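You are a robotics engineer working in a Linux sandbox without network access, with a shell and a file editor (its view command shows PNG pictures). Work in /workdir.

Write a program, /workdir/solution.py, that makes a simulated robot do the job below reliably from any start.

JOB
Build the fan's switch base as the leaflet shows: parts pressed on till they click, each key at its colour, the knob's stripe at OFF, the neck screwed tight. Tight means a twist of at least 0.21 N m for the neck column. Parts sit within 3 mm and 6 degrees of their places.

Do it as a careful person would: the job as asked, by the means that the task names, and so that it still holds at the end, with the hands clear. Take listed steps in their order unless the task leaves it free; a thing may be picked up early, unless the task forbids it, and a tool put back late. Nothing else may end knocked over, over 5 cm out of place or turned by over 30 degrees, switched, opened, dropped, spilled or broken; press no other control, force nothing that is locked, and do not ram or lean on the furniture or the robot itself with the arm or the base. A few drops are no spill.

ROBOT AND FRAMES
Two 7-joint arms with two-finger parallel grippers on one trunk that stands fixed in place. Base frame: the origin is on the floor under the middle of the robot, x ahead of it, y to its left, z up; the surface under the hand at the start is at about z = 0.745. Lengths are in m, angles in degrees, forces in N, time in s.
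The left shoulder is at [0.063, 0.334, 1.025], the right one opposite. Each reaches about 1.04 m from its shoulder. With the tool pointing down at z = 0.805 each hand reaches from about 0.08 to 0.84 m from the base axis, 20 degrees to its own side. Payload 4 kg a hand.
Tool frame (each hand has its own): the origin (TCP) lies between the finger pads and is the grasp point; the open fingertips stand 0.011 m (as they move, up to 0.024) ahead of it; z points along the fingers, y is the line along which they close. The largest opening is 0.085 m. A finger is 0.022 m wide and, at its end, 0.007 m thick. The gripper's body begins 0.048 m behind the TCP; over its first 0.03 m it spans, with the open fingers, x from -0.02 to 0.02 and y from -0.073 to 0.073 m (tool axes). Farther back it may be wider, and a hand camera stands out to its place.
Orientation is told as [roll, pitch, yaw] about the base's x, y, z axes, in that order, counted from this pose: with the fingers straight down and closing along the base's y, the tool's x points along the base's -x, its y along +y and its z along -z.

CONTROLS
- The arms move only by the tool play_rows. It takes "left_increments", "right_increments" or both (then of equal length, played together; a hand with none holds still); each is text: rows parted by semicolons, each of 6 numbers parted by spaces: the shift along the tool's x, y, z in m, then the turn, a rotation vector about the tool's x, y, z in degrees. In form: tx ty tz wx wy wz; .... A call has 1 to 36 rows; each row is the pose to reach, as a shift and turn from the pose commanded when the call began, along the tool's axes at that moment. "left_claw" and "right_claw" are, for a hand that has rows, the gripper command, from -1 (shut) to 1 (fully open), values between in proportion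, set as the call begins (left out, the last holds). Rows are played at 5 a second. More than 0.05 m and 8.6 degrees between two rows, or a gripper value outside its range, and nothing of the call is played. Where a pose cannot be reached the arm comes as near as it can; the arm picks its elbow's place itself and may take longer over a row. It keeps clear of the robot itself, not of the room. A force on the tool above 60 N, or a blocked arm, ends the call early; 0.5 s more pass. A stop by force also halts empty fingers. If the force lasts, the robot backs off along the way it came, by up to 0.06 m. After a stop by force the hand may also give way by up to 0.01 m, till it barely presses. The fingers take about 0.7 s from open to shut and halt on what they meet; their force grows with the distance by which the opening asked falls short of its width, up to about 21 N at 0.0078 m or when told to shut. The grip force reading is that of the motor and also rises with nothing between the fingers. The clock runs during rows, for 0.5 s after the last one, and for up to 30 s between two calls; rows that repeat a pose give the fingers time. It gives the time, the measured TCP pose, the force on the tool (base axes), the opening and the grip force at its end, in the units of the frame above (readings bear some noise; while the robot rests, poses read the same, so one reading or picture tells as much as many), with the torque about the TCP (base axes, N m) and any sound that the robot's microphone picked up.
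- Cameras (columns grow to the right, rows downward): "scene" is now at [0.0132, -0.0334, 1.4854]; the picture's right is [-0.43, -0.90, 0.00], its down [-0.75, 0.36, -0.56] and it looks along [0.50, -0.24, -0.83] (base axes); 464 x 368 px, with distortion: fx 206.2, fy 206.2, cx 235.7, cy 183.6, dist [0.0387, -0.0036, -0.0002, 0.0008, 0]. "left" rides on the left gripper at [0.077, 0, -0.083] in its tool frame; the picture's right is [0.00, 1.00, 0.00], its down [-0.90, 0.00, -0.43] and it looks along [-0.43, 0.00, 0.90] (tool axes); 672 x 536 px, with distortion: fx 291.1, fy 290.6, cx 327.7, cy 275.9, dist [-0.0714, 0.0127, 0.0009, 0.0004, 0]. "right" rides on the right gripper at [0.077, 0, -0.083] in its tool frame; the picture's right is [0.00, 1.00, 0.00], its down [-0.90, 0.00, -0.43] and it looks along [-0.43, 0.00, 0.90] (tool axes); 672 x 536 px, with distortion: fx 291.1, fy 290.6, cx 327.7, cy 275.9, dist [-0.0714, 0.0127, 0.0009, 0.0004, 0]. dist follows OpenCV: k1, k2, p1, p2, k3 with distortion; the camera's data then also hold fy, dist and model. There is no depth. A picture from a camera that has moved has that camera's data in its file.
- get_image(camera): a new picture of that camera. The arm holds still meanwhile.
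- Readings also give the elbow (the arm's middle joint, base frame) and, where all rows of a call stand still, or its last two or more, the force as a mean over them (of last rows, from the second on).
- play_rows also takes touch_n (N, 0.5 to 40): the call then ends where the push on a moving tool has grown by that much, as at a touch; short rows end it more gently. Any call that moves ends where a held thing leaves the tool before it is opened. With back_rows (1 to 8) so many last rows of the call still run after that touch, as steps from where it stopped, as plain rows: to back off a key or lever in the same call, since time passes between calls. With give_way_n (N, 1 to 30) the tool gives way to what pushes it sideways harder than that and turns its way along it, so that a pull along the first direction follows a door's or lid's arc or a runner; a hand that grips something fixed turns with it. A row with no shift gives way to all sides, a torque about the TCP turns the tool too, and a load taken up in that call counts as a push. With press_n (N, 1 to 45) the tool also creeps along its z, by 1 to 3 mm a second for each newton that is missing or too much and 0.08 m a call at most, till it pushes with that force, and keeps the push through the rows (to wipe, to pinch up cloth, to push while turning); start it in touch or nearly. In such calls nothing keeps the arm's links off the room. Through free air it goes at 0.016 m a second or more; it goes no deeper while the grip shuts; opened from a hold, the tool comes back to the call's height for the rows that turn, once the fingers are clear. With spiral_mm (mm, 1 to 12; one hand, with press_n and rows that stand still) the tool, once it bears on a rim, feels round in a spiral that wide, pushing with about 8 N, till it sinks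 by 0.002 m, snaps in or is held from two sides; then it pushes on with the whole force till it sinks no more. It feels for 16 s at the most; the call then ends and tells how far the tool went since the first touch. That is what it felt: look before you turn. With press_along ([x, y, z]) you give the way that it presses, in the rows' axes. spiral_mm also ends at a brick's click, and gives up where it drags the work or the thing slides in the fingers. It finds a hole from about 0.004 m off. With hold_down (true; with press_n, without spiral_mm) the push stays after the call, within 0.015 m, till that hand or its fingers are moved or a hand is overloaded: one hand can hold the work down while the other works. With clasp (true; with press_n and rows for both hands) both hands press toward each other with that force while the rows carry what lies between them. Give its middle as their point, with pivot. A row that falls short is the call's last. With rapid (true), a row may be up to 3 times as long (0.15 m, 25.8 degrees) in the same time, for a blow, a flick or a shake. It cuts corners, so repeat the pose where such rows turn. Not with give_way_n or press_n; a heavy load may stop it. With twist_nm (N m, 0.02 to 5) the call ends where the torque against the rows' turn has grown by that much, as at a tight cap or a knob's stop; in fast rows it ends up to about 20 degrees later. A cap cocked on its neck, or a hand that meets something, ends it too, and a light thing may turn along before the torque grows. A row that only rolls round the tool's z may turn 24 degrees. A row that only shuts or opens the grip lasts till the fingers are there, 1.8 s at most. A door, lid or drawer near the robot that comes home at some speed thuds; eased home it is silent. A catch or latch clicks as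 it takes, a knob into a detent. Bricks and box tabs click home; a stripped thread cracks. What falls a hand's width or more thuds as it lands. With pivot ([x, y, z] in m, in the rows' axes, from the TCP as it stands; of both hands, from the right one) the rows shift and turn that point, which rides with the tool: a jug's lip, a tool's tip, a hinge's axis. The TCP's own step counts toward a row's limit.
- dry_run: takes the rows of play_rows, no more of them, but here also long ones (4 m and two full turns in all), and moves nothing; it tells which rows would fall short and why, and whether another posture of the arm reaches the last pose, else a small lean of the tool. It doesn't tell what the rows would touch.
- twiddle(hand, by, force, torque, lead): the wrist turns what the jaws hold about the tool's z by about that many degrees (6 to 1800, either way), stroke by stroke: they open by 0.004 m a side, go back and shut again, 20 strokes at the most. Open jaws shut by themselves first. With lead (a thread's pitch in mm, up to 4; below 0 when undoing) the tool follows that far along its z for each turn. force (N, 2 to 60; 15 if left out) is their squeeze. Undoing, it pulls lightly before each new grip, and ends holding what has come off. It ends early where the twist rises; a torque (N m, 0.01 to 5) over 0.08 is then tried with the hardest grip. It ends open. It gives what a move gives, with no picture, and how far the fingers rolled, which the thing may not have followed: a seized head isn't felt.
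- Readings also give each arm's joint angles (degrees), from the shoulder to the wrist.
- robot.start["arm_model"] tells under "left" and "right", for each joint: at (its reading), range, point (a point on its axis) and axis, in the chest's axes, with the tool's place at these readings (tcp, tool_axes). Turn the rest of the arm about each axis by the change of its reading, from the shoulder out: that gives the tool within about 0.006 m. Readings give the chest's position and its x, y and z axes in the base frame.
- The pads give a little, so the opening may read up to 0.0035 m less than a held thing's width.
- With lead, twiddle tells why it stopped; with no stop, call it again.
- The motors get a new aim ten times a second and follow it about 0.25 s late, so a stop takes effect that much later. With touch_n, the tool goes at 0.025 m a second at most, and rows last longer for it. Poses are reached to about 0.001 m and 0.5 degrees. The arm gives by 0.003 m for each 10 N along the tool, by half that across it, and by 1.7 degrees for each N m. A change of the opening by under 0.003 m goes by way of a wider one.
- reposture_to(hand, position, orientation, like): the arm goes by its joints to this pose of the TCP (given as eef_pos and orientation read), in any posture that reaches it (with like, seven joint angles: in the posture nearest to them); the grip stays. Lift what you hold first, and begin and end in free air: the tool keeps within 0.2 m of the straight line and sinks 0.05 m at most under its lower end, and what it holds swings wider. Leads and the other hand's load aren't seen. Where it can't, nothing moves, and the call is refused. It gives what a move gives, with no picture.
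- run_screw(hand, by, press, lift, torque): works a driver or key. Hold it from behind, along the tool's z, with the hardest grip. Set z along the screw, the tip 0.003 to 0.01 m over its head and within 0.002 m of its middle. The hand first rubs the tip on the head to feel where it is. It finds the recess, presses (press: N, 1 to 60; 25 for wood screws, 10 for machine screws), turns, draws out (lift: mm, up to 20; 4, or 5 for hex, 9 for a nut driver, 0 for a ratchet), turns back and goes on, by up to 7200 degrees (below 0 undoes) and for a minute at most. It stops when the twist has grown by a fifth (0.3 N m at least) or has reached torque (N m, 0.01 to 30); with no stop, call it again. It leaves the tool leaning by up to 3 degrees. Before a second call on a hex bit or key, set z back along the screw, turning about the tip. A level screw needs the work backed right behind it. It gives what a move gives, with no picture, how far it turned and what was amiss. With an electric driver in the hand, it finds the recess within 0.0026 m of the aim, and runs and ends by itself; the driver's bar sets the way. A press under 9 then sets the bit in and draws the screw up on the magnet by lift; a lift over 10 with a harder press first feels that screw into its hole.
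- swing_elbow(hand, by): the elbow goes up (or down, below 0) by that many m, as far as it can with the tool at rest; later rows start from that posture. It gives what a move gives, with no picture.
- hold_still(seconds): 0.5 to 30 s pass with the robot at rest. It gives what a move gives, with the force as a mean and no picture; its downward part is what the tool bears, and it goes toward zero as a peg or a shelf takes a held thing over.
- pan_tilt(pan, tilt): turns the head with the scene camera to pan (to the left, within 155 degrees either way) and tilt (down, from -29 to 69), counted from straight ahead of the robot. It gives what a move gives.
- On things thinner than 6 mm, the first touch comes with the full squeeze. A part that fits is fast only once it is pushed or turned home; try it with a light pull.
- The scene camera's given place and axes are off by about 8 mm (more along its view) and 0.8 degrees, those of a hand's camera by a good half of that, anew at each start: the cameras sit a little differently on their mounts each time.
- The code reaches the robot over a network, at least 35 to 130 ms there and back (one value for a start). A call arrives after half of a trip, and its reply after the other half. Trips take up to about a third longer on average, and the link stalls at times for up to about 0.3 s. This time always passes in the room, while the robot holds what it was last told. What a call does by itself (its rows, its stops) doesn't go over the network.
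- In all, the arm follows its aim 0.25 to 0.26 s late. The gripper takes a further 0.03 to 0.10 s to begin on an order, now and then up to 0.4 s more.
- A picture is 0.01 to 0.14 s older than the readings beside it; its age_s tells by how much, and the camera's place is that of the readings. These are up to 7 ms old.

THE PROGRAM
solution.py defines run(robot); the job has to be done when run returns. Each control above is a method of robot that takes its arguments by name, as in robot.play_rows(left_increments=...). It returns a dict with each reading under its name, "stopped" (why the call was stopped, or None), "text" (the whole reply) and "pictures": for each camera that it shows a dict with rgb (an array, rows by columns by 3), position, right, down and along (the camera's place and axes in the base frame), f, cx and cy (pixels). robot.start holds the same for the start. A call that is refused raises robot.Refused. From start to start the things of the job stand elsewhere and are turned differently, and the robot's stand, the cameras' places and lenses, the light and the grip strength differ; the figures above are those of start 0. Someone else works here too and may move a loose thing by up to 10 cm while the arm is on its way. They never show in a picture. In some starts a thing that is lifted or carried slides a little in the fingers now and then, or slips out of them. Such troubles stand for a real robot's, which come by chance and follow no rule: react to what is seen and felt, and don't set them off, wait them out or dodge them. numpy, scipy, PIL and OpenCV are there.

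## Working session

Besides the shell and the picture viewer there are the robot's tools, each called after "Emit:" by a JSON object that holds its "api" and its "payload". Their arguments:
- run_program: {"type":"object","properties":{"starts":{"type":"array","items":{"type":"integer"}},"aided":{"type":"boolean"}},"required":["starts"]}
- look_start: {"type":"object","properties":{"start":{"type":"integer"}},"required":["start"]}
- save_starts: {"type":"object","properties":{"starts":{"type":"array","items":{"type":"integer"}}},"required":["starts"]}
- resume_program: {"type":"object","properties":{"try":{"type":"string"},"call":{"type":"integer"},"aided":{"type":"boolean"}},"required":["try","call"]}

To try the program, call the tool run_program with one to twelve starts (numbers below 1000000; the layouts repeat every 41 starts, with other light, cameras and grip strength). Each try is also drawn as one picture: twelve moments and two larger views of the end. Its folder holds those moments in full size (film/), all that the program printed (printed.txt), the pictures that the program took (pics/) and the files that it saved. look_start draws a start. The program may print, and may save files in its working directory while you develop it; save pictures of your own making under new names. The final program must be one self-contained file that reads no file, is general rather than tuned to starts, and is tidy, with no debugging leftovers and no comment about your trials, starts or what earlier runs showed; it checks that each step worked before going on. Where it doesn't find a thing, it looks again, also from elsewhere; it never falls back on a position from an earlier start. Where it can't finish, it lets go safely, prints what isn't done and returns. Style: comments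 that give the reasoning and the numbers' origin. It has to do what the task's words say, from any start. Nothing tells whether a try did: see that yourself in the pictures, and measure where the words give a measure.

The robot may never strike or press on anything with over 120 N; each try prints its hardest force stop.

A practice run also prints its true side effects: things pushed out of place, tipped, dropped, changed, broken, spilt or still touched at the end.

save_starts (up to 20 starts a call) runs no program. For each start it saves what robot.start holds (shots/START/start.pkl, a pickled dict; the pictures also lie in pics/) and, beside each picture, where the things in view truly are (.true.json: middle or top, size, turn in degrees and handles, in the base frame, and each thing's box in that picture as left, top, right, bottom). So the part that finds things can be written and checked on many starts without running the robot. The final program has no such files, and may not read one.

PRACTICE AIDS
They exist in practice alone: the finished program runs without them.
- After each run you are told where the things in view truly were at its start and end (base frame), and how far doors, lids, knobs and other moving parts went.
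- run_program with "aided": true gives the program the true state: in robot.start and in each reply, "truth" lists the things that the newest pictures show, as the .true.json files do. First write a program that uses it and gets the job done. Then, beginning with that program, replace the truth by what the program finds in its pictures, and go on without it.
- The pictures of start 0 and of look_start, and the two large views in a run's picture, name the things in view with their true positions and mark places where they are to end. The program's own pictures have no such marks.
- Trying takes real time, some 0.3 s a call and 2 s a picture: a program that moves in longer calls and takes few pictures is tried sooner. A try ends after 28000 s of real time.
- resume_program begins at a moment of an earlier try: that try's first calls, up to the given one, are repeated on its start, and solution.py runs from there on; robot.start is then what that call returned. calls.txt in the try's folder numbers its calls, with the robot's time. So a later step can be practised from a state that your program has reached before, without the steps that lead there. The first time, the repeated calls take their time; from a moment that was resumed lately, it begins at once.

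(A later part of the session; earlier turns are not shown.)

```bash
cd /workdir; ls; wc -l src/*
```

```text
dev
pics
runs
shots
solution.py
src
start0
    10 src/00_head.py
   257 src/10_geometry.py
    92 src/20_models.py
   176 src/30_view.py
   344 src/40_scene.py
    85 src/45_parts.py
   283 src/50_hand.py
   254 src/60_plan.py
   537 src/70_job.py
  2038 total
```

```bash
cd /workdir; cat src/00_head.py src/10_geometry.py src/20_models.py
```

```text
import copy
import functools
import itertools
import re

import cv2
import numpy as np
from scipy.spatial import cKDTree
from scipy.spatial.transform import Rotation

# ----------------------------------------------------------------------------------------------
# Geometry. Poses are 4 x 4 matrices, lengths are metres unless a name or comment says mm.
# ----------------------------------------------------------------------------------------------
MM = 0.001
EX, EY, EZ = np.eye(3)
TOOL_DOWN = np.diag([-1.0, 1.0, -1.0])      # tool axes at the orientation [0, 0, 0]


def unit(v):
    return v / (np.linalg.norm(v, axis=-1, keepdims=True) + 1e-12)


def turn(axis, degrees):
    return cv2.Rodrigues(unit(np.asarray(axis, float)) * np.radians(degrees))[0]


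def rotvec(R):
    return Rotation.from_matrix(R).as_rotvec()


def angle(a, b):
    return np.degrees(np.arccos(np.clip(unit(a) @ unit(b), -1, 1)))


def pose(p=(0, 0, 0), R=None):
    T = np.eye(4)
    T[:3, 3] = p
    if R is not None:
        T[:3, :3] = R
    return T


def inv(T):
    return pose(-T[:3, :3].T @ T[:3, 3], T[:3, :3].T)


def apply(T, points):
    return np.asarray(points) @ T[:3, :3].T + T[:3, 3]


def shifted(T, by):
    return pose(T[:3, 3] + by, T[:3, :3])


def turned(T, R, about):
    """The pose T turned by R round the point `about` (both in T's parent frame)."""
    return pose(about + R @ (T[:3, 3] - about), R @ T[:3, :3])


def heading(v):
    return np.degrees(np.arctan2(v[1], v[0]))


def align(a, b):
    """The smallest turn that takes direction a to direction b."""
    axis = np.cross(a, b)
    if np.linalg.norm(axis) < 1e-9:
        axis = np.cross(a, EX if abs(unit(a)[0]) < 0.9 else EY)
    return turn(axis, angle(a, b))


class Solid:
    """A convex body between two level outlines (mm) with equally many corners."""

    def __init__(self, low, high, z0, z1, tint=None, rims="both"):
        n = len(low)
        self.low = np.c_[low, np.full(n, z0)] * MM
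        self.high = np.c_[high, np.full(n, z1)] * MM
        self.corners = np.vstack([self.low, self.high])
        self.sides = unit(np.cross(np.roll(self.low, -1, 0) - self.low, self.high - self.low))
        self.normals = np.vstack([self.sides, -EZ, EZ])
        self.offsets = np.r_[(self.sides * self.low).sum(1), -z0 * MM, z1 * MM]
        self.middle = self.corners.mean(0)
        self.radius = np.linalg.norm(self.corners - self.middle, axis=1).max()
        self.tint, self.rims = tint, rims

    def placed(self, T):
        """A copy, moved to an upright pose."""
        low, high = apply(T, self.low) / MM, apply(T, self.high) / MM
        return Solid(low[:, :2], high[:, :2], low[0, 2], high[0, 2], self.tint, self.rims)

    def edges(self):
        """(from, to, normal of one face, of the other, crisp). An edge that is not crisp, as on
        a round side, shows only where it is the outline."""
        n = len(self.low)
        for i in range(n):
            j, side, before = (i + 1) % n, self.sides[i], self.sides[i - 1]
            yield self.low[i], self.low[j], side, -EZ, self.rims in ("both", "low")
            yield self.high[i], self.high[j], side, EZ, self.rims in ("both", "high")
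            yield self.low[i], self.high[i], side, before, self.rims == "both" and side @ before < 0.5

    def faces(self):
        n = len(self.low)
        for i in range(n):
            yield np.array([self.low[i], self.low[(i + 1) % n], self.high[(i + 1) % n], self.high[i]]), self.sides[i]
        yield self.low, -EZ
        yield self.high, EZ

    def blocks(self, points, eye):
        """Which of the lines from these points to the eye pass through this body."""
        ray = eye - points
        t = np.clip(((self.middle - points) * ray).sum(1) / (ray * ray).sum(1), 0, 1)
        near = np.linalg.norm(points + t[:, None] * ray - self.middle, axis=1) < self.radius
        hit = np.zeros(len(points), bool)
        if near.any():
            room = self.offsets - 0.05 * MM - points[near] @ self.normals.T
            rate = ray[near] @ self.normals.T
            t = room / np.where(np.abs(rate) < 1e-12, 1e-12, rate)
            entry = np.where(rate <= -1e-12, t, 0).max(1)
            leave = np.where(rate > -1e-12, t, 1).min(1)
            hit[near] = entry < leave
        return hit

    def distance(self, points):
        """A lower bound of the points' distance from the body; below 0 inside."""
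        return (points @ self.normals.T - self.offsets).max(1)


def rectangle(x0, x1, y0, y1, radius=0):
    if not radius:
        return np.array([(x1, y1), (x0, y1), (x0, y0), (x1, y0)], float)
    centres = rectangle(x0 + radius, x1 - radius, y0 + radius, y1 - radius)
    arcs = np.radians(90 * np.arange(4)[:, None] + np.linspace(0, 90, 4))
    return (centres[:, None] + radius * np.stack([np.cos(arcs), np.sin(arcs)], -1)).reshape(-1, 2)


def circle(radius, x=0, y=0, n=24):
    a = 2 * np.pi * np.arange(n) / n
    return np.c_[x + radius * np.cos(a), y + radius * np.sin(a)]


def box(x0, x1, y0, y1, z0, z1, tint=None, radius=0, rims="both"):
    outline = rectangle(x0, x1, y0, y1, radius)
    return Solid(outline, outline, z0, z1, tint, rims)


def cone(r0, r1, z0, z1, tint=None, at=(0, 0), rims="both"):
    return Solid(circle(r0, *at), circle(r1, *at), z0, z1, tint, rims)


class Mark:
    """A printed patch or a hole's mouth (mm) on a level face that looks up (1) or down (-1)."""

    def __init__(self, outline, z, tint=None, facing=1):
        self.corners = np.c_[outline, np.full(len(outline), z)] * MM
        self.normal, self.tint = facing * EZ, tint

    def placed(self, T):
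        corners = apply(T, self.corners) / MM
        return Mark(corners[:, :2], corners[0, 2], self.tint, self.normal[2])

    def edges(self):
        for a, b in zip(self.corners, np.roll(self.corners, -1, 0)):
            yield a, b, self.normal, self.normal, True

    def faces(self):
        yield self.corners, self.normal

    def covers(self, points):
        side = np.cross(np.roll(self.corners, -1, 0) - self.corners, points[:, None] - self.corners)[..., 2]
        return (side > 0).all(1) & (np.abs(points[:, 2] - self.corners[0, 2]) < 0.1 * MM)


def spread(piece, spacing):
    """Points spread evenly over a solid's or mark's faces, one to a square of this side (m), and
    their normals. The golden-ratio sequences keep them from bunching."""
    fans = [(c[0], c[i], c[i + 1], normal) for c, normal in piece.faces() for i in range(1, len(c) - 1)]
    a, b, c, normals = np.array(fans).transpose(1, 0, 2)
    areas = np.cumsum(np.linalg.norm(np.cross(b - a, c - a), axis=1)) / 2
    k = np.arange(max(1, round(areas[-1] / spacing ** 2))) + 0.5
    i = np.searchsorted(areas, k / len(k) * areas[-1])
    u, v = np.sqrt(k * 0.7549 % 1)[:, None], (k * 0.5698 % 1)[:, None]
    return a[i] + u * ((1 - v) * (b - a)[i] + v * (c - a)[i]), normals[i]


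def directions(count):
    """Directions spread evenly over the sphere, each a golden angle on from the last."""
    k = np.arange(count) + 0.5
    z = 1 - 2 * k / count
    return np.c_[np.sqrt(1 - z * z) * np.cos(2.39996 * k), np.sqrt(1 - z * z) * np.sin(2.39996 * k), z]


SIGHTS = directions(300)


class Shape:
    """A thing's model: solids and marks, with sample points along all their edges."""

    def __init__(self, solids, marks=(), spacing=1.5):
        self.solids, self.marks = solids, list(marks)
        self.corners = np.vstack([s.corners for s in solids])
        self.rough = np.vstack([s.corners[::2 if len(s.low) > 16 else 1] for s in solids])
        self.lo, self.hi = self.corners.min(0), self.corners.max(0)
        self.middle = (self.lo + self.hi) / 2
        self.radius = np.linalg.norm(self.corners - self.middle, axis=1).max()
        rows = []
        for piece in solids + self.marks:
            for a, b, one, other, crisp in piece.edges():
                n = max(1, round(np.linalg.norm(b - a) / (spacing * MM)))
                points = a + (np.arange(n)[:, None] + 0.5) / n * (b - a)
                rows.append(np.c_[points, np.tile(np.r_[unit(b - a), one, other, crisp], (n, 1))])
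        rows = np.vstack(rows)
        # Where another solid carries one of an edge's two faces on, there is no edge to see.
        points, one, other = rows[:, :3], rows[:, 6:9], rows[:, 9:12]
        bend = (one * other).sum(1, keepdims=True)
        seam = np.zeros(len(rows), bool)
        for face, out in ((one, other), (other, one)):
            probe = points + 0.3 * MM * unit(out - bend * face)
            seam |= (self.distance(probe - 0.02 * MM * face) < 0) & (self.distance(probe + 0.1 * MM * face) > 0)
        rows = rows[~seam | (bend[:, 0] > 0.9)]
        self.points, self.tangents, self.one, self.other, crisp = np.split(rows, [3, 6, 9, 12], 1)
        self.crisp = crisp[:, 0] > 0

    def cloud(self):
        """Points on the surface, dense enough that no fingertip fits between them."""
        spacing = max(3.5 * MM, self.radius / 30)
        return np.vstack([self.points[::2]] + [spread(solid, spacing)[0] for solid in self.solids])

    def paint(self):
        """Some 200 points of the surface, their normals and tints, and each one's share of the look from each of
        the SIGHTS. Marks get more than their share, as they tell which way round the thing stands."""
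        rows = []
        for piece in self.solids + self.marks:
            points, normals = spread(piece, self.radius / (6 if isinstance(piece, Solid) else 9))
            keep = self.distance(points + 0.1 * MM * normals) > 0
            for mark in self.marks:
                keep &= (mark is piece) | ~mark.covers(points)
            if piece.tint:
                rows.append(np.c_[points, normals, np.full(len(points), list(TINTS).index(piece.tint))][keep])
        points, normals, tints = np.split(np.vstack(rows), [3, 6], 1)
        shares = np.array([np.maximum(normals @ s, 0) * ~self.blocks(points + 0.1 * MM * normals, s) for s in SIGHTS])
        return points, normals, tints[:, 0].astype(int), shares / shares.sum(1, keepdims=True)

    def visible(self, eye):
        """Indices of the edge samples that show from the eye, and which of them are outline."""
        sight = eye - self.points
        a, b = (sight * self.one).sum(1) > 0, (sight * self.other).sum(1) > 0
        index = np.flatnonzero(np.where(self.crisp, a | b, a ^ b))
        index = index[~self.blocks(self.points[index], eye)]
        return index, (a ^ b)[index]

    def joined(self, other, T):
        """This shape with another set into it at T."""
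        return Shape(self.solids + [s.placed(T) for s in other.solids], self.marks + [m.placed(T) for m in other.marks], spacing=2.5)

    def blocks(self, points, eye):
        hit = np.zeros(len(points), bool)
        for solid in self.solids:
            hit |= solid.blocks(points, eye)
        return hit

    def distance(self, points):
        return np.min([s.distance(points) for s in self.solids], 0)




# ----------------------------------------------------------------------------------------------
# The things of the job. Sizes (mm) are measured on the parts. Each part's frame has its origin in
# the middle of its underside and, once it is fitted, the foot's axes: x to the right, y to the back.
# ----------------------------------------------------------------------------------------------
TABLE = 0.745
BOARD_THICKNESS = 0.009
OPEN = 0.085

# Colours are told apart relative to the bench's wood, which takes out the camera's gain and cast.
# Ranges of three logarithmic measures: lightness, red over green, green over blue (see View.hues).
TINTS = {"wood": ((-0.6, 9), (-0.07, 0.08), (-0.07, 0.18)),
         "white": ((-0.6, 9), (-0.22, 0.05), (-0.4, -0.07)),
         "shade": ((-9, -0.3), (-0.12, 0.09), (-0.15, 0.2)),
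         "dark": ((-9, -0.45), (-0.24, 0.02), (-0.42, -0.08)),
         "grey": ((-9, 9), (-0.25, 0.06), (-0.38, -0.05)),
         "brown": ((-9, -0.4), (0.05, 0.33), (-0.25, 0.25)),
         "teal": ((-9, 9), (-9, -0.23), (-0.36, 0.01)),
         "green": ((-9, 9), (-9, -0.25), (0.01, 9)),
         "blue": ((-9, 9), (-9, -0.1), (-9, -0.38)),
         "red": ((-9, 9), (0.33, 9), (-9, 0.15)),
         "orange": ((-0.6, 9), (0.17, 9), (0.06, 9)),
         "yellow": ((-9, 9), (-0.12, 0.22), (0.28, 9))}


def nest(x, y, half_x, half_y, return_length):
    """Two U-shaped ribs on the foot's floor that take a part's ends."""
    ribs = []
    for s in (-1, 1):
        ribs.append(box(*sorted((x + s * half_x, x + s * (half_x + 2.5))), y - half_y - 2.5, y + half_y + 2.5, 10, 16, "teal"))
        for t in (-1, 1):
            ribs.append(box(*sorted((x + s * half_x, x + s * (half_x - return_length))),
                            *sorted((y + t * half_y, y + t * (half_y + 2.5))), 10, 16, "teal"))
    return ribs


def foot_shape():
    solids = [box(-82.2, 82.2, -72.2, 72.2, 0, 10, "teal")]
    for s in (-1, 1):       # a wall with a lip on top of it, on each of the four sides
        solids += [box(*sorted((s * 82.2, s * 85)), -69, 69, 0, 35.8, "teal"), box(*sorted((s * 85, s * 88.5)), -71, 71, 0, 29.5, "teal"),
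                   box(-79, 79, *sorted((s * 72.2, s * 75)), 0, 35.8, "teal"), box(-81, 81, *sorted((s * 75, s * 78.5)), 0, 29.5, "teal")]
    solids += nest(0, -2, 18.8, 7.3, 6.5) + nest(0, -42, 59, 11, 29) + nest(52, 20, 24.6, 20.7, 10)
    solids += [cone(3.3, 3.3, 10, 29, "teal", (-46, y)) for y in (4, 48)]
    return Shape(solids + [cone(9, 9, 10, 36, "teal", (0, 40)), cone(4.2, 4.2, 36, 62, "grey", (0, 40))], spacing=3)


KEY_PLACES = (-43.5, -14.5, 14.5, 43.5)
COLOUR_MARK_Y = -66.5
FOOT = foot_shape()
BOARD = Shape([box(-360, 360, -140, 140, 0, 9, "wood")], spacing=8)
WEIGHT = Shape([box(-17.9, 17.9, -34.9, 34.9, 0, 21.7, "dark")], [Mark(circle(4.4, 0, y, 12), 21.7) for y in (-22, 22)])
CAPACITOR = Shape([box(-18, 18, -6.5, 6.5, 0, 18.7, "dark")] + [box(x - 2, x + 2, -0.5, 0.5, 18.7, 24) for x in (-13, 13)])
BLOCK = Shape([box(-58, 58, -10, 10, 0, 18, "brown")] + [box(x - 7, x + 7, -7.5, 1.5, 18, 34, "grey") for x in KEY_PLACES]
              + [box(x - 4.8, x + 4.8, -5.3, -0.7, 34, 41, "grey") for x in KEY_PLACES])
TIMER = Shape([box(-24, 24, -20, 20, 0, 21, "white"), cone(4.4, 4.4, 21, 30, "grey", (4, 0)), cone(3, 3, 30, 40.5, "grey", (4, 0))],
              [Mark(rectangle(-22, -9.5, -17.6, 17.6), 21, "orange")])
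PANEL = Shape([box(-88.4, 88.4, -78.3, 78.3, 0, 8.8, "white", radius=8), cone(19, 19, 8.8, 21, "white", (0, 40)),
               cone(3.8, 3.8, 8.8, 15, "dark", (-52, 20))],
              [Mark(rectangle(-52.7, 52.7, -51, -39), 8.8, "dark"), Mark(circle(5.8, 56, 20, 16), 8.8), Mark(circle(5.9, 0, 40, 16), 21)]
              + [Mark(rectangle(x - 11.6, x + 11.6, COLOUR_MARK_Y - 4.1, COLOUR_MARK_Y + 4.1), 8.8) for x in KEY_PLACES], spacing=3)
NECK = Shape([cone(16, 16, 0, 12, "teal", rims=None), cone(15, 13.1, 12, 68, "teal", rims=None),
              cone(13.1, 9, 68, 72, "teal", rims=None), cone(6.7, 6.7, 72, 84, "grey")])
KNOB = Shape([cone(16, 16, 0, 8, "dark", rims=None), cone(15.7, 15.2, 8, 16.5, "dark", rims=None)],
             [Mark(rectangle(-1.35, 1.35, 1.8, 14.3), 16.5, "white")])
LENS = Shape([cone(8, 8, 0, 11, "orange", rims=None), cone(8, 6.5, 11, 13.6, "orange", rims=None),
              cone(6.5, 3, 13.6, 15, "orange", rims=None)])
KEYS = {colour: Shape([box(-11.3, 11.3, -13.8, 13.8, 0, 12.5, colour, radius=1.5, rims=None),
                       Solid(rectangle(-11.3, 11.3, -13.8, 13.8, 1.5), rectangle(-10.2, 10.2, -12.7, 12.7, 0.5), 12.5, 14, colour, None)])
        for colour in ("red", "white", "yellow", "blue")}
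LEAFLET = Shape([Solid(rectangle(-210, 210, -3, 4), rectangle(-210, 210, 127, 134), 0, 265, "white"),   # the sheet leans on its stand
                 box(-210, 210, 4, 190, 0, 3, "white")], spacing=6)
FOOT_HULL = Shape([box(-88.5, 88.5, -78.5, 78.5, 0, 29.5, "teal", radius=8), box(-85, 85, -75, 75, 29.5, 35.8, "teal", radius=5)], spacing=4)


def fingertip(opening):
    """How far the fingertips stand ahead of the TCP: each finger swings on a link 57 mm long."""
    return np.sqrt(0.05715 ** 2 - (opening / 2 - 0.0049) ** 2) - 0.032


@functools.lru_cache(maxsize=None)
def gripper(opening_mm):
    """The hand in tool axes as (fingers, links, body): lists of solids. Only the side with y > 0 is
    modelled in full; points are mirrored onto it."""
    t, h = fingertip(opening_mm * MM) / MM, opening_mm / 2
    knuckle = max(h + 32, 64 + h / 5)
    fingers = [box(-11, 11, h, h + 7, t - 39, t),
               Solid(rectangle(-8, 8, h + 4, h + 30), rectangle(-8, 8, h + 4, h + 12.2), t - 47, t - 7)]
    links = [Solid(rectangle(-20, 20, 0, h + 14), rectangle(-20, 20, max(h - 4, 0), h + 14), t - 60, t - 38.5),
             Solid(rectangle(-14, 14, 0, knuckle), rectangle(-14, 14, h, h + 32), t - 80, t - 47), box(-20, 20, 0, knuckle, -100, t - 80)]
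    body = [box(-20, 20, 0, 42, -78, -48), box(-45, 45, 0, 45, -330, -78), box(-57, 101, 0, 24, -120, -81), box(-45, 87, 0, 46, -165, -120)]
    return fingers, links, body
```

```bash
cd /workdir; cat src/30_view.py src/45_parts.py
```

```text
# ----------------------------------------------------------------------------------------------
# Pictures, and fitting models to their edges
# ----------------------------------------------------------------------------------------------
BORDER = 24         # px added round a picture, since taking out the lens's barrel widens it
MOUNT_DOUBT = (5, 5, 8, 0.6, 0.6, 0.6)      # mm and degrees by which a hand camera may sit off its told place


class View:
    """One picture, redrawn as a pinhole camera would have taken it."""

    def __init__(self, picture, hand):
        self.hand = hand
        self.f, self.centre = picture["f"], np.array([picture["cx"], picture["cy"]]) + BORDER
        height, width = picture["rgb"].shape[:2]
        lens = np.array([[picture["f"], 0, picture["cx"]], [0, picture.get("fy", self.f), picture["cy"]], [0, 0, 1]])
        plain = np.array([[self.f, 0, self.centre[0]], [0, self.f, self.centre[1]], [0, 0, 1]])
        u, v = cv2.initUndistortRectifyMap(lens, np.array(picture.get("dist", [0] * 5), float), None, plain,
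                                           (width + 2 * BORDER, height + 2 * BORDER), cv2.CV_32FC1)
        self.rgb = cv2.remap(np.ascontiguousarray(picture["rgb"]), u, v, cv2.INTER_CUBIC, borderMode=cv2.BORDER_REPLICATE)
        self.framed = (u > 2) & (v > 2) & (u < width - 3) & (v < height - 3)
        self.framed[[0, -1]] = self.framed[:, [0, -1]] = False
        self.free = self.past_fingers = self.framed     # where neither the hand nor its load is in the way; where the hand is not
        self.tints = {}
        axes = np.c_[picture["right"], picture["down"], picture["along"]]
        self.told = pose(picture["position"], Rotation.from_matrix(axes).as_matrix())

    def tone(self):
        """Colours on a root scale, on which steps in dark and in light places weigh alike."""
        return cv2.GaussianBlur(np.sqrt(self.rgb.astype(np.float32) + 4) * 16, (0, 0), 0.7)

    @property
    def hues(self):
        """Lightness and two colour ratios, relative to the wood. Upright faces are darker and, lit
        from the bench, yellower than level ones; the last term takes that out of the lightness."""
        logs = np.log(cv2.GaussianBlur(self.rgb.astype(np.float32), (0, 0), 0.6) + 10) - np.log(self.hand.wood + 10, dtype=np.float32)
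        red, green, blue = cv2.split(logs)
        return (red + green + blue) / 3 + 1.7 * (green - blue), red - green, green - blue

    def tint(self, name):
        """How well each pixel has this tint, 0 to 255."""
        if not self.tints:
            hues = self.hues
            for key, ranges in TINTS.items():
                depth = [np.minimum(h - lo, hi - h) / soft for h, (lo, hi), soft in zip(hues, ranges, (0.3, 0.08, 0.08))]
                self.tints[key] = (255 * np.clip(0.5 + functools.reduce(np.minimum, depth), 0, 1)).astype(np.uint8)
        return self.tints[name]

    @property
    def pose(self):
        return self.told @ self.hand.mount_error

    def outline(self, corners, pad, into, value=1):
        """Paint the hull of these points, `pad` px wider, into a mask. What lies behind the camera
        is cut off along the lines between the points."""
        q = apply(inv(self.pose), corners)
        front, behind = q[q[:, 2] > 0.01], q[q[:, 2] <= 0.01]
        if len(front):
            cuts = front[:, None] + (behind - front[:, None]) * ((0.01 - front[:, None, 2:]) / (behind[:, 2:] - front[:, None, 2:]))
            q = np.vstack([front, cuts.reshape(-1, 3)])
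            hull = cv2.convexHull(np.round(self.centre + self.f * q[:, :2] / q[:, 2:]).astype(np.int32))
            cv2.fillPoly(into, [hull], value)
            cv2.polylines(into, [hull], True, value, 2 * pad + 1)

    def leave_out(self, point_sets, pad):
        mask = np.zeros(self.free.shape, np.uint8)
        for corners in point_sets:
            self.outline(corners, pad, mask)
        self.free = self.free & (mask == 0)

    def with_load(self):
        """The same picture for a look at what the hand holds."""
        view = copy.copy(self)
        view.free = self.past_fingers
        return view

    def project(self, points):
        q = apply(inv(self.pose), points)
        return self.centre + self.f * q[..., :2] / np.maximum(q[..., 2:], 0.005)

    def rays(self, pixels):
        q = (np.asarray(pixels, float) - self.centre) / self.f
        return np.concatenate([q, np.ones_like(q[..., :1])], -1) @ self.pose[:3, :3].T

    def on_level(self, pixels, z):
        ray, eye = self.rays(pixels), self.pose[:3, 3]
        return eye + ray * ((z - eye[2]) / np.minimum(ray[..., 2:], -1e-3))

    def shows(self, pixels):
        return look_up(self.free, pixels)


def look_up(image, pixels):
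    """The nearest pixels' values; beyond the image those of its border."""
    u = np.clip(pixels[..., 0] + 0.5, 0, image.shape[1] - 1).astype(int)
    return image[np.clip(pixels[..., 1] + 0.5, 0, image.shape[0] - 1).astype(int), u]


def sample(image, pixels):
    if not pixels.size:
        return np.zeros(pixels.shape[:-1] + image.shape[2:])
    pixels = pixels.astype(np.float32)
    return cv2.remap(image, pixels[..., 0], pixels[..., 1], cv2.INTER_LINEAR, borderMode=cv2.BORDER_REPLICATE)


def colour_step(view, pairs):
    """How much the colour differs between two tables of points."""
    one, other = (sample(view.tone, view.project(points)) for points in pairs)
    return np.linalg.norm(one - other, axis=2)


def match_edges(view, shape, T, reach, others=(), tint=None):
    """For each edge sample of the model that shows, look `reach` px across the edge for the best
    colour step. Gives the samples' indices and places, the rate at which a sample moves across
    its edge (px for each m), the step's distance (px) and its strength (0 to 1). With a `tint`
    only the model's outline is matched, to where that tint ends: coarser, but it cannot be led
    astray by a neighbouring edge."""
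    camera = view.pose
    index, outline = shape.visible(apply(inv(T), camera[:3, 3]))
    index = index[outline] if tint else index
    points = apply(T, shape.points[index])
    keep = view.shows(view.project(points))
    for other, at in others:
        keep &= ~other.blocks(apply(inv(at), points), apply(inv(at), camera[:3, 3]))
    index, points = index[keep], points[keep]
    if not len(index):
        return index, points, points, np.zeros(0), np.zeros(0)
    q, pixel = apply(inv(camera), points), view.project(points)
    along = unit(view.project(points + 0.1 * MM * shape.tangents[index] @ T[:3, :3].T) - pixel)
    across = np.c_[-along[:, 1], along[:, 0]]
    steps = np.arange(-np.ceil(reach) - 1.5, np.ceil(reach) + 1.6, 0.5)
    line = pixel[:, None] + steps[:, None] * across[:, None]
    image = view.tint(tint) if tint else view.tone
    colours = np.mean([np.atleast_3d(sample(image, line + k * along[:, None])) for k in (-1.2, 0, 1.2)], 0) * (0.15 if tint else 1)
    slope = np.linalg.norm(colours[:, 2:] - colours[:, :-2], axis=2)
    left, mid, right, steps = slope[:, :-2], slope[:, 1:-1], slope[:, 2:], steps[2:-2]
    strength = mid ** 2 / (mid ** 2 + 6.0 ** 2)             # grain alone makes steps of about 2
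    merit = np.sqrt(mid) * strength * np.exp(-(steps / reach) ** 2) * (mid >= left) * (mid > right)
    at = np.arange(len(index)), merit.argmax(1)
    offset = steps[at[1]] + 0.25 * np.clip((left - right)[at] / np.minimum((left - 2 * mid + right)[at], -1e-6), -1, 1)
    rate = np.c_[across, -(across * q[:, :2]).sum(1) / q[:, 2]] * (view.f / q[:, 2:])
    return index, points, rate @ camera[:3, :3].T, offset, strength[at] * (merit[at] > 0)


def nudged(T, step, about):
    return shifted(turned(T, cv2.Rodrigues(step[3:6])[0], about), step[:3])




def fit(shape, T, views, reaches, doubt, others=(), axes=np.eye(3), tint=None, calibrate=None):
    """Move a model till its edges lie on the pictures' edges, looking less far (`reaches`, px) in
    each round. `doubt` is how far (3 x mm, 3 x degrees, along `axes`) the first guess may be off.
    Given a hand to `calibrate`, the seat of its camera is fitted as well. Gives the pose and the
    share of the edge samples that found an edge."""
    first, frame = T, np.kron(np.eye(2), axes)
    scale = np.r_[[MM] * 3, [np.radians(1)] * 3]
    prior = 1 / (np.r_[np.maximum(doubt, 1e-3), MOUNT_DOUBT if calibrate else [1e-3] * 6] * np.tile(scale, 2)) ** 2
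    for reach in reaches:
        middle, mount = apply(T, shape.middle), calibrate.mount_error if calibrate else np.eye(4)
        gone = np.r_[frame.T @ np.r_[middle - apply(first, shape.middle), rotvec(T[:3, :3] @ first[:3, :3].T)],
                     mount[:3, 3], rotvec(mount[:3, :3])]
        A, b, found = np.diag(prior), -prior * gone, [np.zeros(0)]
        for view in views:
            _, points, rate, offset, strength = match_edges(view, shape, T, reach, others, tint)
            own_rate, own_points = rate @ view.pose[:3, :3], apply(inv(view.pose), points)
            J = np.c_[np.c_[rate, np.cross(points - middle, rate)] @ frame, -own_rate, -np.cross(own_points, own_rate)]
            weight = strength / (1 + (offset / (0.25 * reach + 0.1)) ** 2)
            A, b = A + J.T @ (J * weight[:, None]), b + J.T @ (weight * offset)
            found.append(strength / (1 + offset ** 4))
        step = 1.2 * np.linalg.solve(A, b)          # reweighting makes a plain step fall short
        T = nudged(T, frame @ step[:6], middle)
        if calibrate:
            calibrate.mount_error = mount @ nudged(np.eye(4), step[6:], np.zeros(3))
    found = np.concatenate(found)
    return T, found.sum() / max(len(found), 20)


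# ----------------------------------------------------------------------------------------------
# The parts: where they go, and by which faces they can be held
# ----------------------------------------------------------------------------------------------
class Grip:
    """Two opposite upright faces (mm), `width` apart along the heading `across` and `length` long,
    from z0 up to z1. `ledge` says that they stand on something that the fingertips must stay above."""

    def __init__(self, across, width, length, z0, z1, at=(0, 0), ledge=False):
        self.across, self.width = across, width * MM
        self.centre = np.r_[at, (z0 + z1) / 2] * MM
        self.face = np.array([(0, y * length, z * (z1 - z0)) for y, z in grid((-0.45, -0.45), (0.5, 0.5), 0.1).reshape(-1, 2)]) * MM
        self.ample = min(22 / length, 1) * min(22 / (z1 - z0), 1)       # the share of the face that a pad can cover
        self.lowest = (z0 + 1.2) * MM if ledge else -1.0


class Part(Thing):
    """`seat` is its place in the foot (mm). `catch` is how far above that it first meets something if
    it comes down beside its place, `lowest` how near to its underside the fingertips may come
    there, and `button` where shut fingers can press it home (None if it has no click)."""

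    def __init__(self, name, shape, rests, period, grips, seat, catch, lowest, button):
        super().__init__(name, shape, rests, period)
        self.grips, self.seat, self.catch, self.lowest = grips, np.array(seat) * MM, catch * MM, lowest * MM
        self.button = None if button is None else np.array(button) * MM

    def holds(self):
        """(grip, closing direction) for all ways to close on it; a round grip (across None) has many."""
        level = heading(np.cross(self.T[2, :3], EZ))
        return [(grip, turn(EZ, across)) for grip in self.grips
                for across in (level + np.arange(0, 180, 15) if grip.across is None else [grip.across])]

    def seats(self):
        """Its poses in the foot's frame that all count as right."""
        return [pose(self.seat, turn(EZ, yaw)) for yaw in range(0, 360, self.period or 30)]

    def right_way_round(self, T, views):
        """A pose that fits its outline, with what the outline cannot tell put right."""
        return self.likest(T, self.T)


class Key(Part):
    """A key's two ends have much the same outline, but the socket shows as a dark spot in one of them."""

    def right_way_round(self, T, views):
        votes = 0.1 * T[:3, 2] @ self.T[:3, 2]          # if neither end shows, it lies as was thought
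        for view, (z, out) in itertools.product(views, ((0.0, -1), (self.shape.hi[2], 1))):
            facing = out * T[:3, 2] @ unit(view.pose[:3, 3] - apply(T, z * EZ))
            spot, ring = (view.project(apply(T, at_height(xy * MM, z))) for xy in (grid((-4.5, -3), (5, 4), 1.5).reshape(-1, 2), circle(8.5)))
            if facing > 0.4 and view.shows(ring).all():
                light = view.rgb.sum(2) + 30.0
                socket = np.percentile(look_up(light, spot), 20) < 0.9 * np.percentile(look_up(light, ring), 25)
                votes += facing * (-out if socket else out)
        return self.likest(T if votes > 0 else T @ turned(np.eye(4), OVERTURNED, self.shape.middle), self.T)


def stripe_turn(view, T):
    """By how many degrees the knob's stripe is turned from where the pose T has it, or None if it does
    not show. It is the bright line, 2.7 mm wide, with the sharpest steps on both sides."""
    lines = np.array(list(itertools.product(np.arange(-6, 6, 0.15), np.arange(-25, 25.1, 0.5))))      # mm aside, degrees
    y = np.arange(0, 15, 0.5)
    xy = np.stack(np.broadcast_arrays(lines[:, :1] - np.tan(np.radians(lines[:, 1:])) * (y - 8), y), -1)
    a, b, c, d = (sample(view.tone, view.project(apply(T, at_height(xy + [dx, 0], 16.5) * MM))).sum(2)
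                  for dx in (-1.85, -0.85, 0.85, 1.85))
    steps = np.sort(np.sqrt(np.maximum(b - a, 0) * np.maximum(c - d, 0)), 1)[:, -20:-3].mean(1)
    return lines[steps.argmax(), 1] if steps.max() > 30 else None       # 90 to 180 on the stripe, under 10 off it


def make_parts():
    """The parts in the leaflet's order. The keys' places are read from the panel later."""
    upright, lying = [UPRIGHT], ON_SIDES[:1]
    inside = [
        Part("weight", WEIGHT, upright + ON_SIDES[2:3], 180, [Grip(0, 36, 70, 0, 22), Grip(90, 70, 36, 0, 22)], (-46, 26, 10), 19, 5, None),
        Part("capacitor", CAPACITOR, upright + lying, 180, [Grip(0, 36, 13, 0, 19), Grip(90, 13, 36, 0, 19)], (0, -2, 10), 6, 7.5, (0, 0, 18.7)),
        Part("switch block", BLOCK, upright + ON_SIDES[:2], 360, [Grip(90, 20, 60, 0, 18), Grip(0, 43, 9, 18, 34, (0, -3), True)],
             (0, -42, 10), 6, 7.5, (14.5, -3, 41)),
        Part("timer", TIMER, upright + ON_SIDES, 360, [Grip(0, 48, 40, 0, 21), Grip(90, 40, 48, 0, 21)], (52, 20, 10), 6, 7.5, (4, 0, 40.5)),
        Part("panel", PANEL, upright, 360, [Grip(None, 38, 8, 8.8, 21, (0, 40), True)], (0, 0, 30), 26, 10, None),
        Part("neck", NECK, upright + lying, 0, [Grip(None, 30, 8, 24, 52)], (0, 40, 51), 11, 28, None)]
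    keys = [Key(f"{colour} key", shape, upright + lying + ON_SIDES[2:3], 180, [Grip(90, 28, 23, 0, 13), Grip(0, 23, 28, 0, 13)],
                (0, -45, 44), 7, 2, (0, 0, 14)) for colour, shape in KEYS.items()]
    outside = [Part("knob", KNOB, upright, 360, [Grip(None, 32, 8, 0, 16)], (56, 20, 41), 9.5, 3, (0, 0, 16.5)),
               Part("lens", LENS, upright + lying, 0, [Grip(None, 16, 6, 0, 11)], (-52, 20, 39), 6, 2, (0, 0, 15))]
    return inside, keys, outside
```

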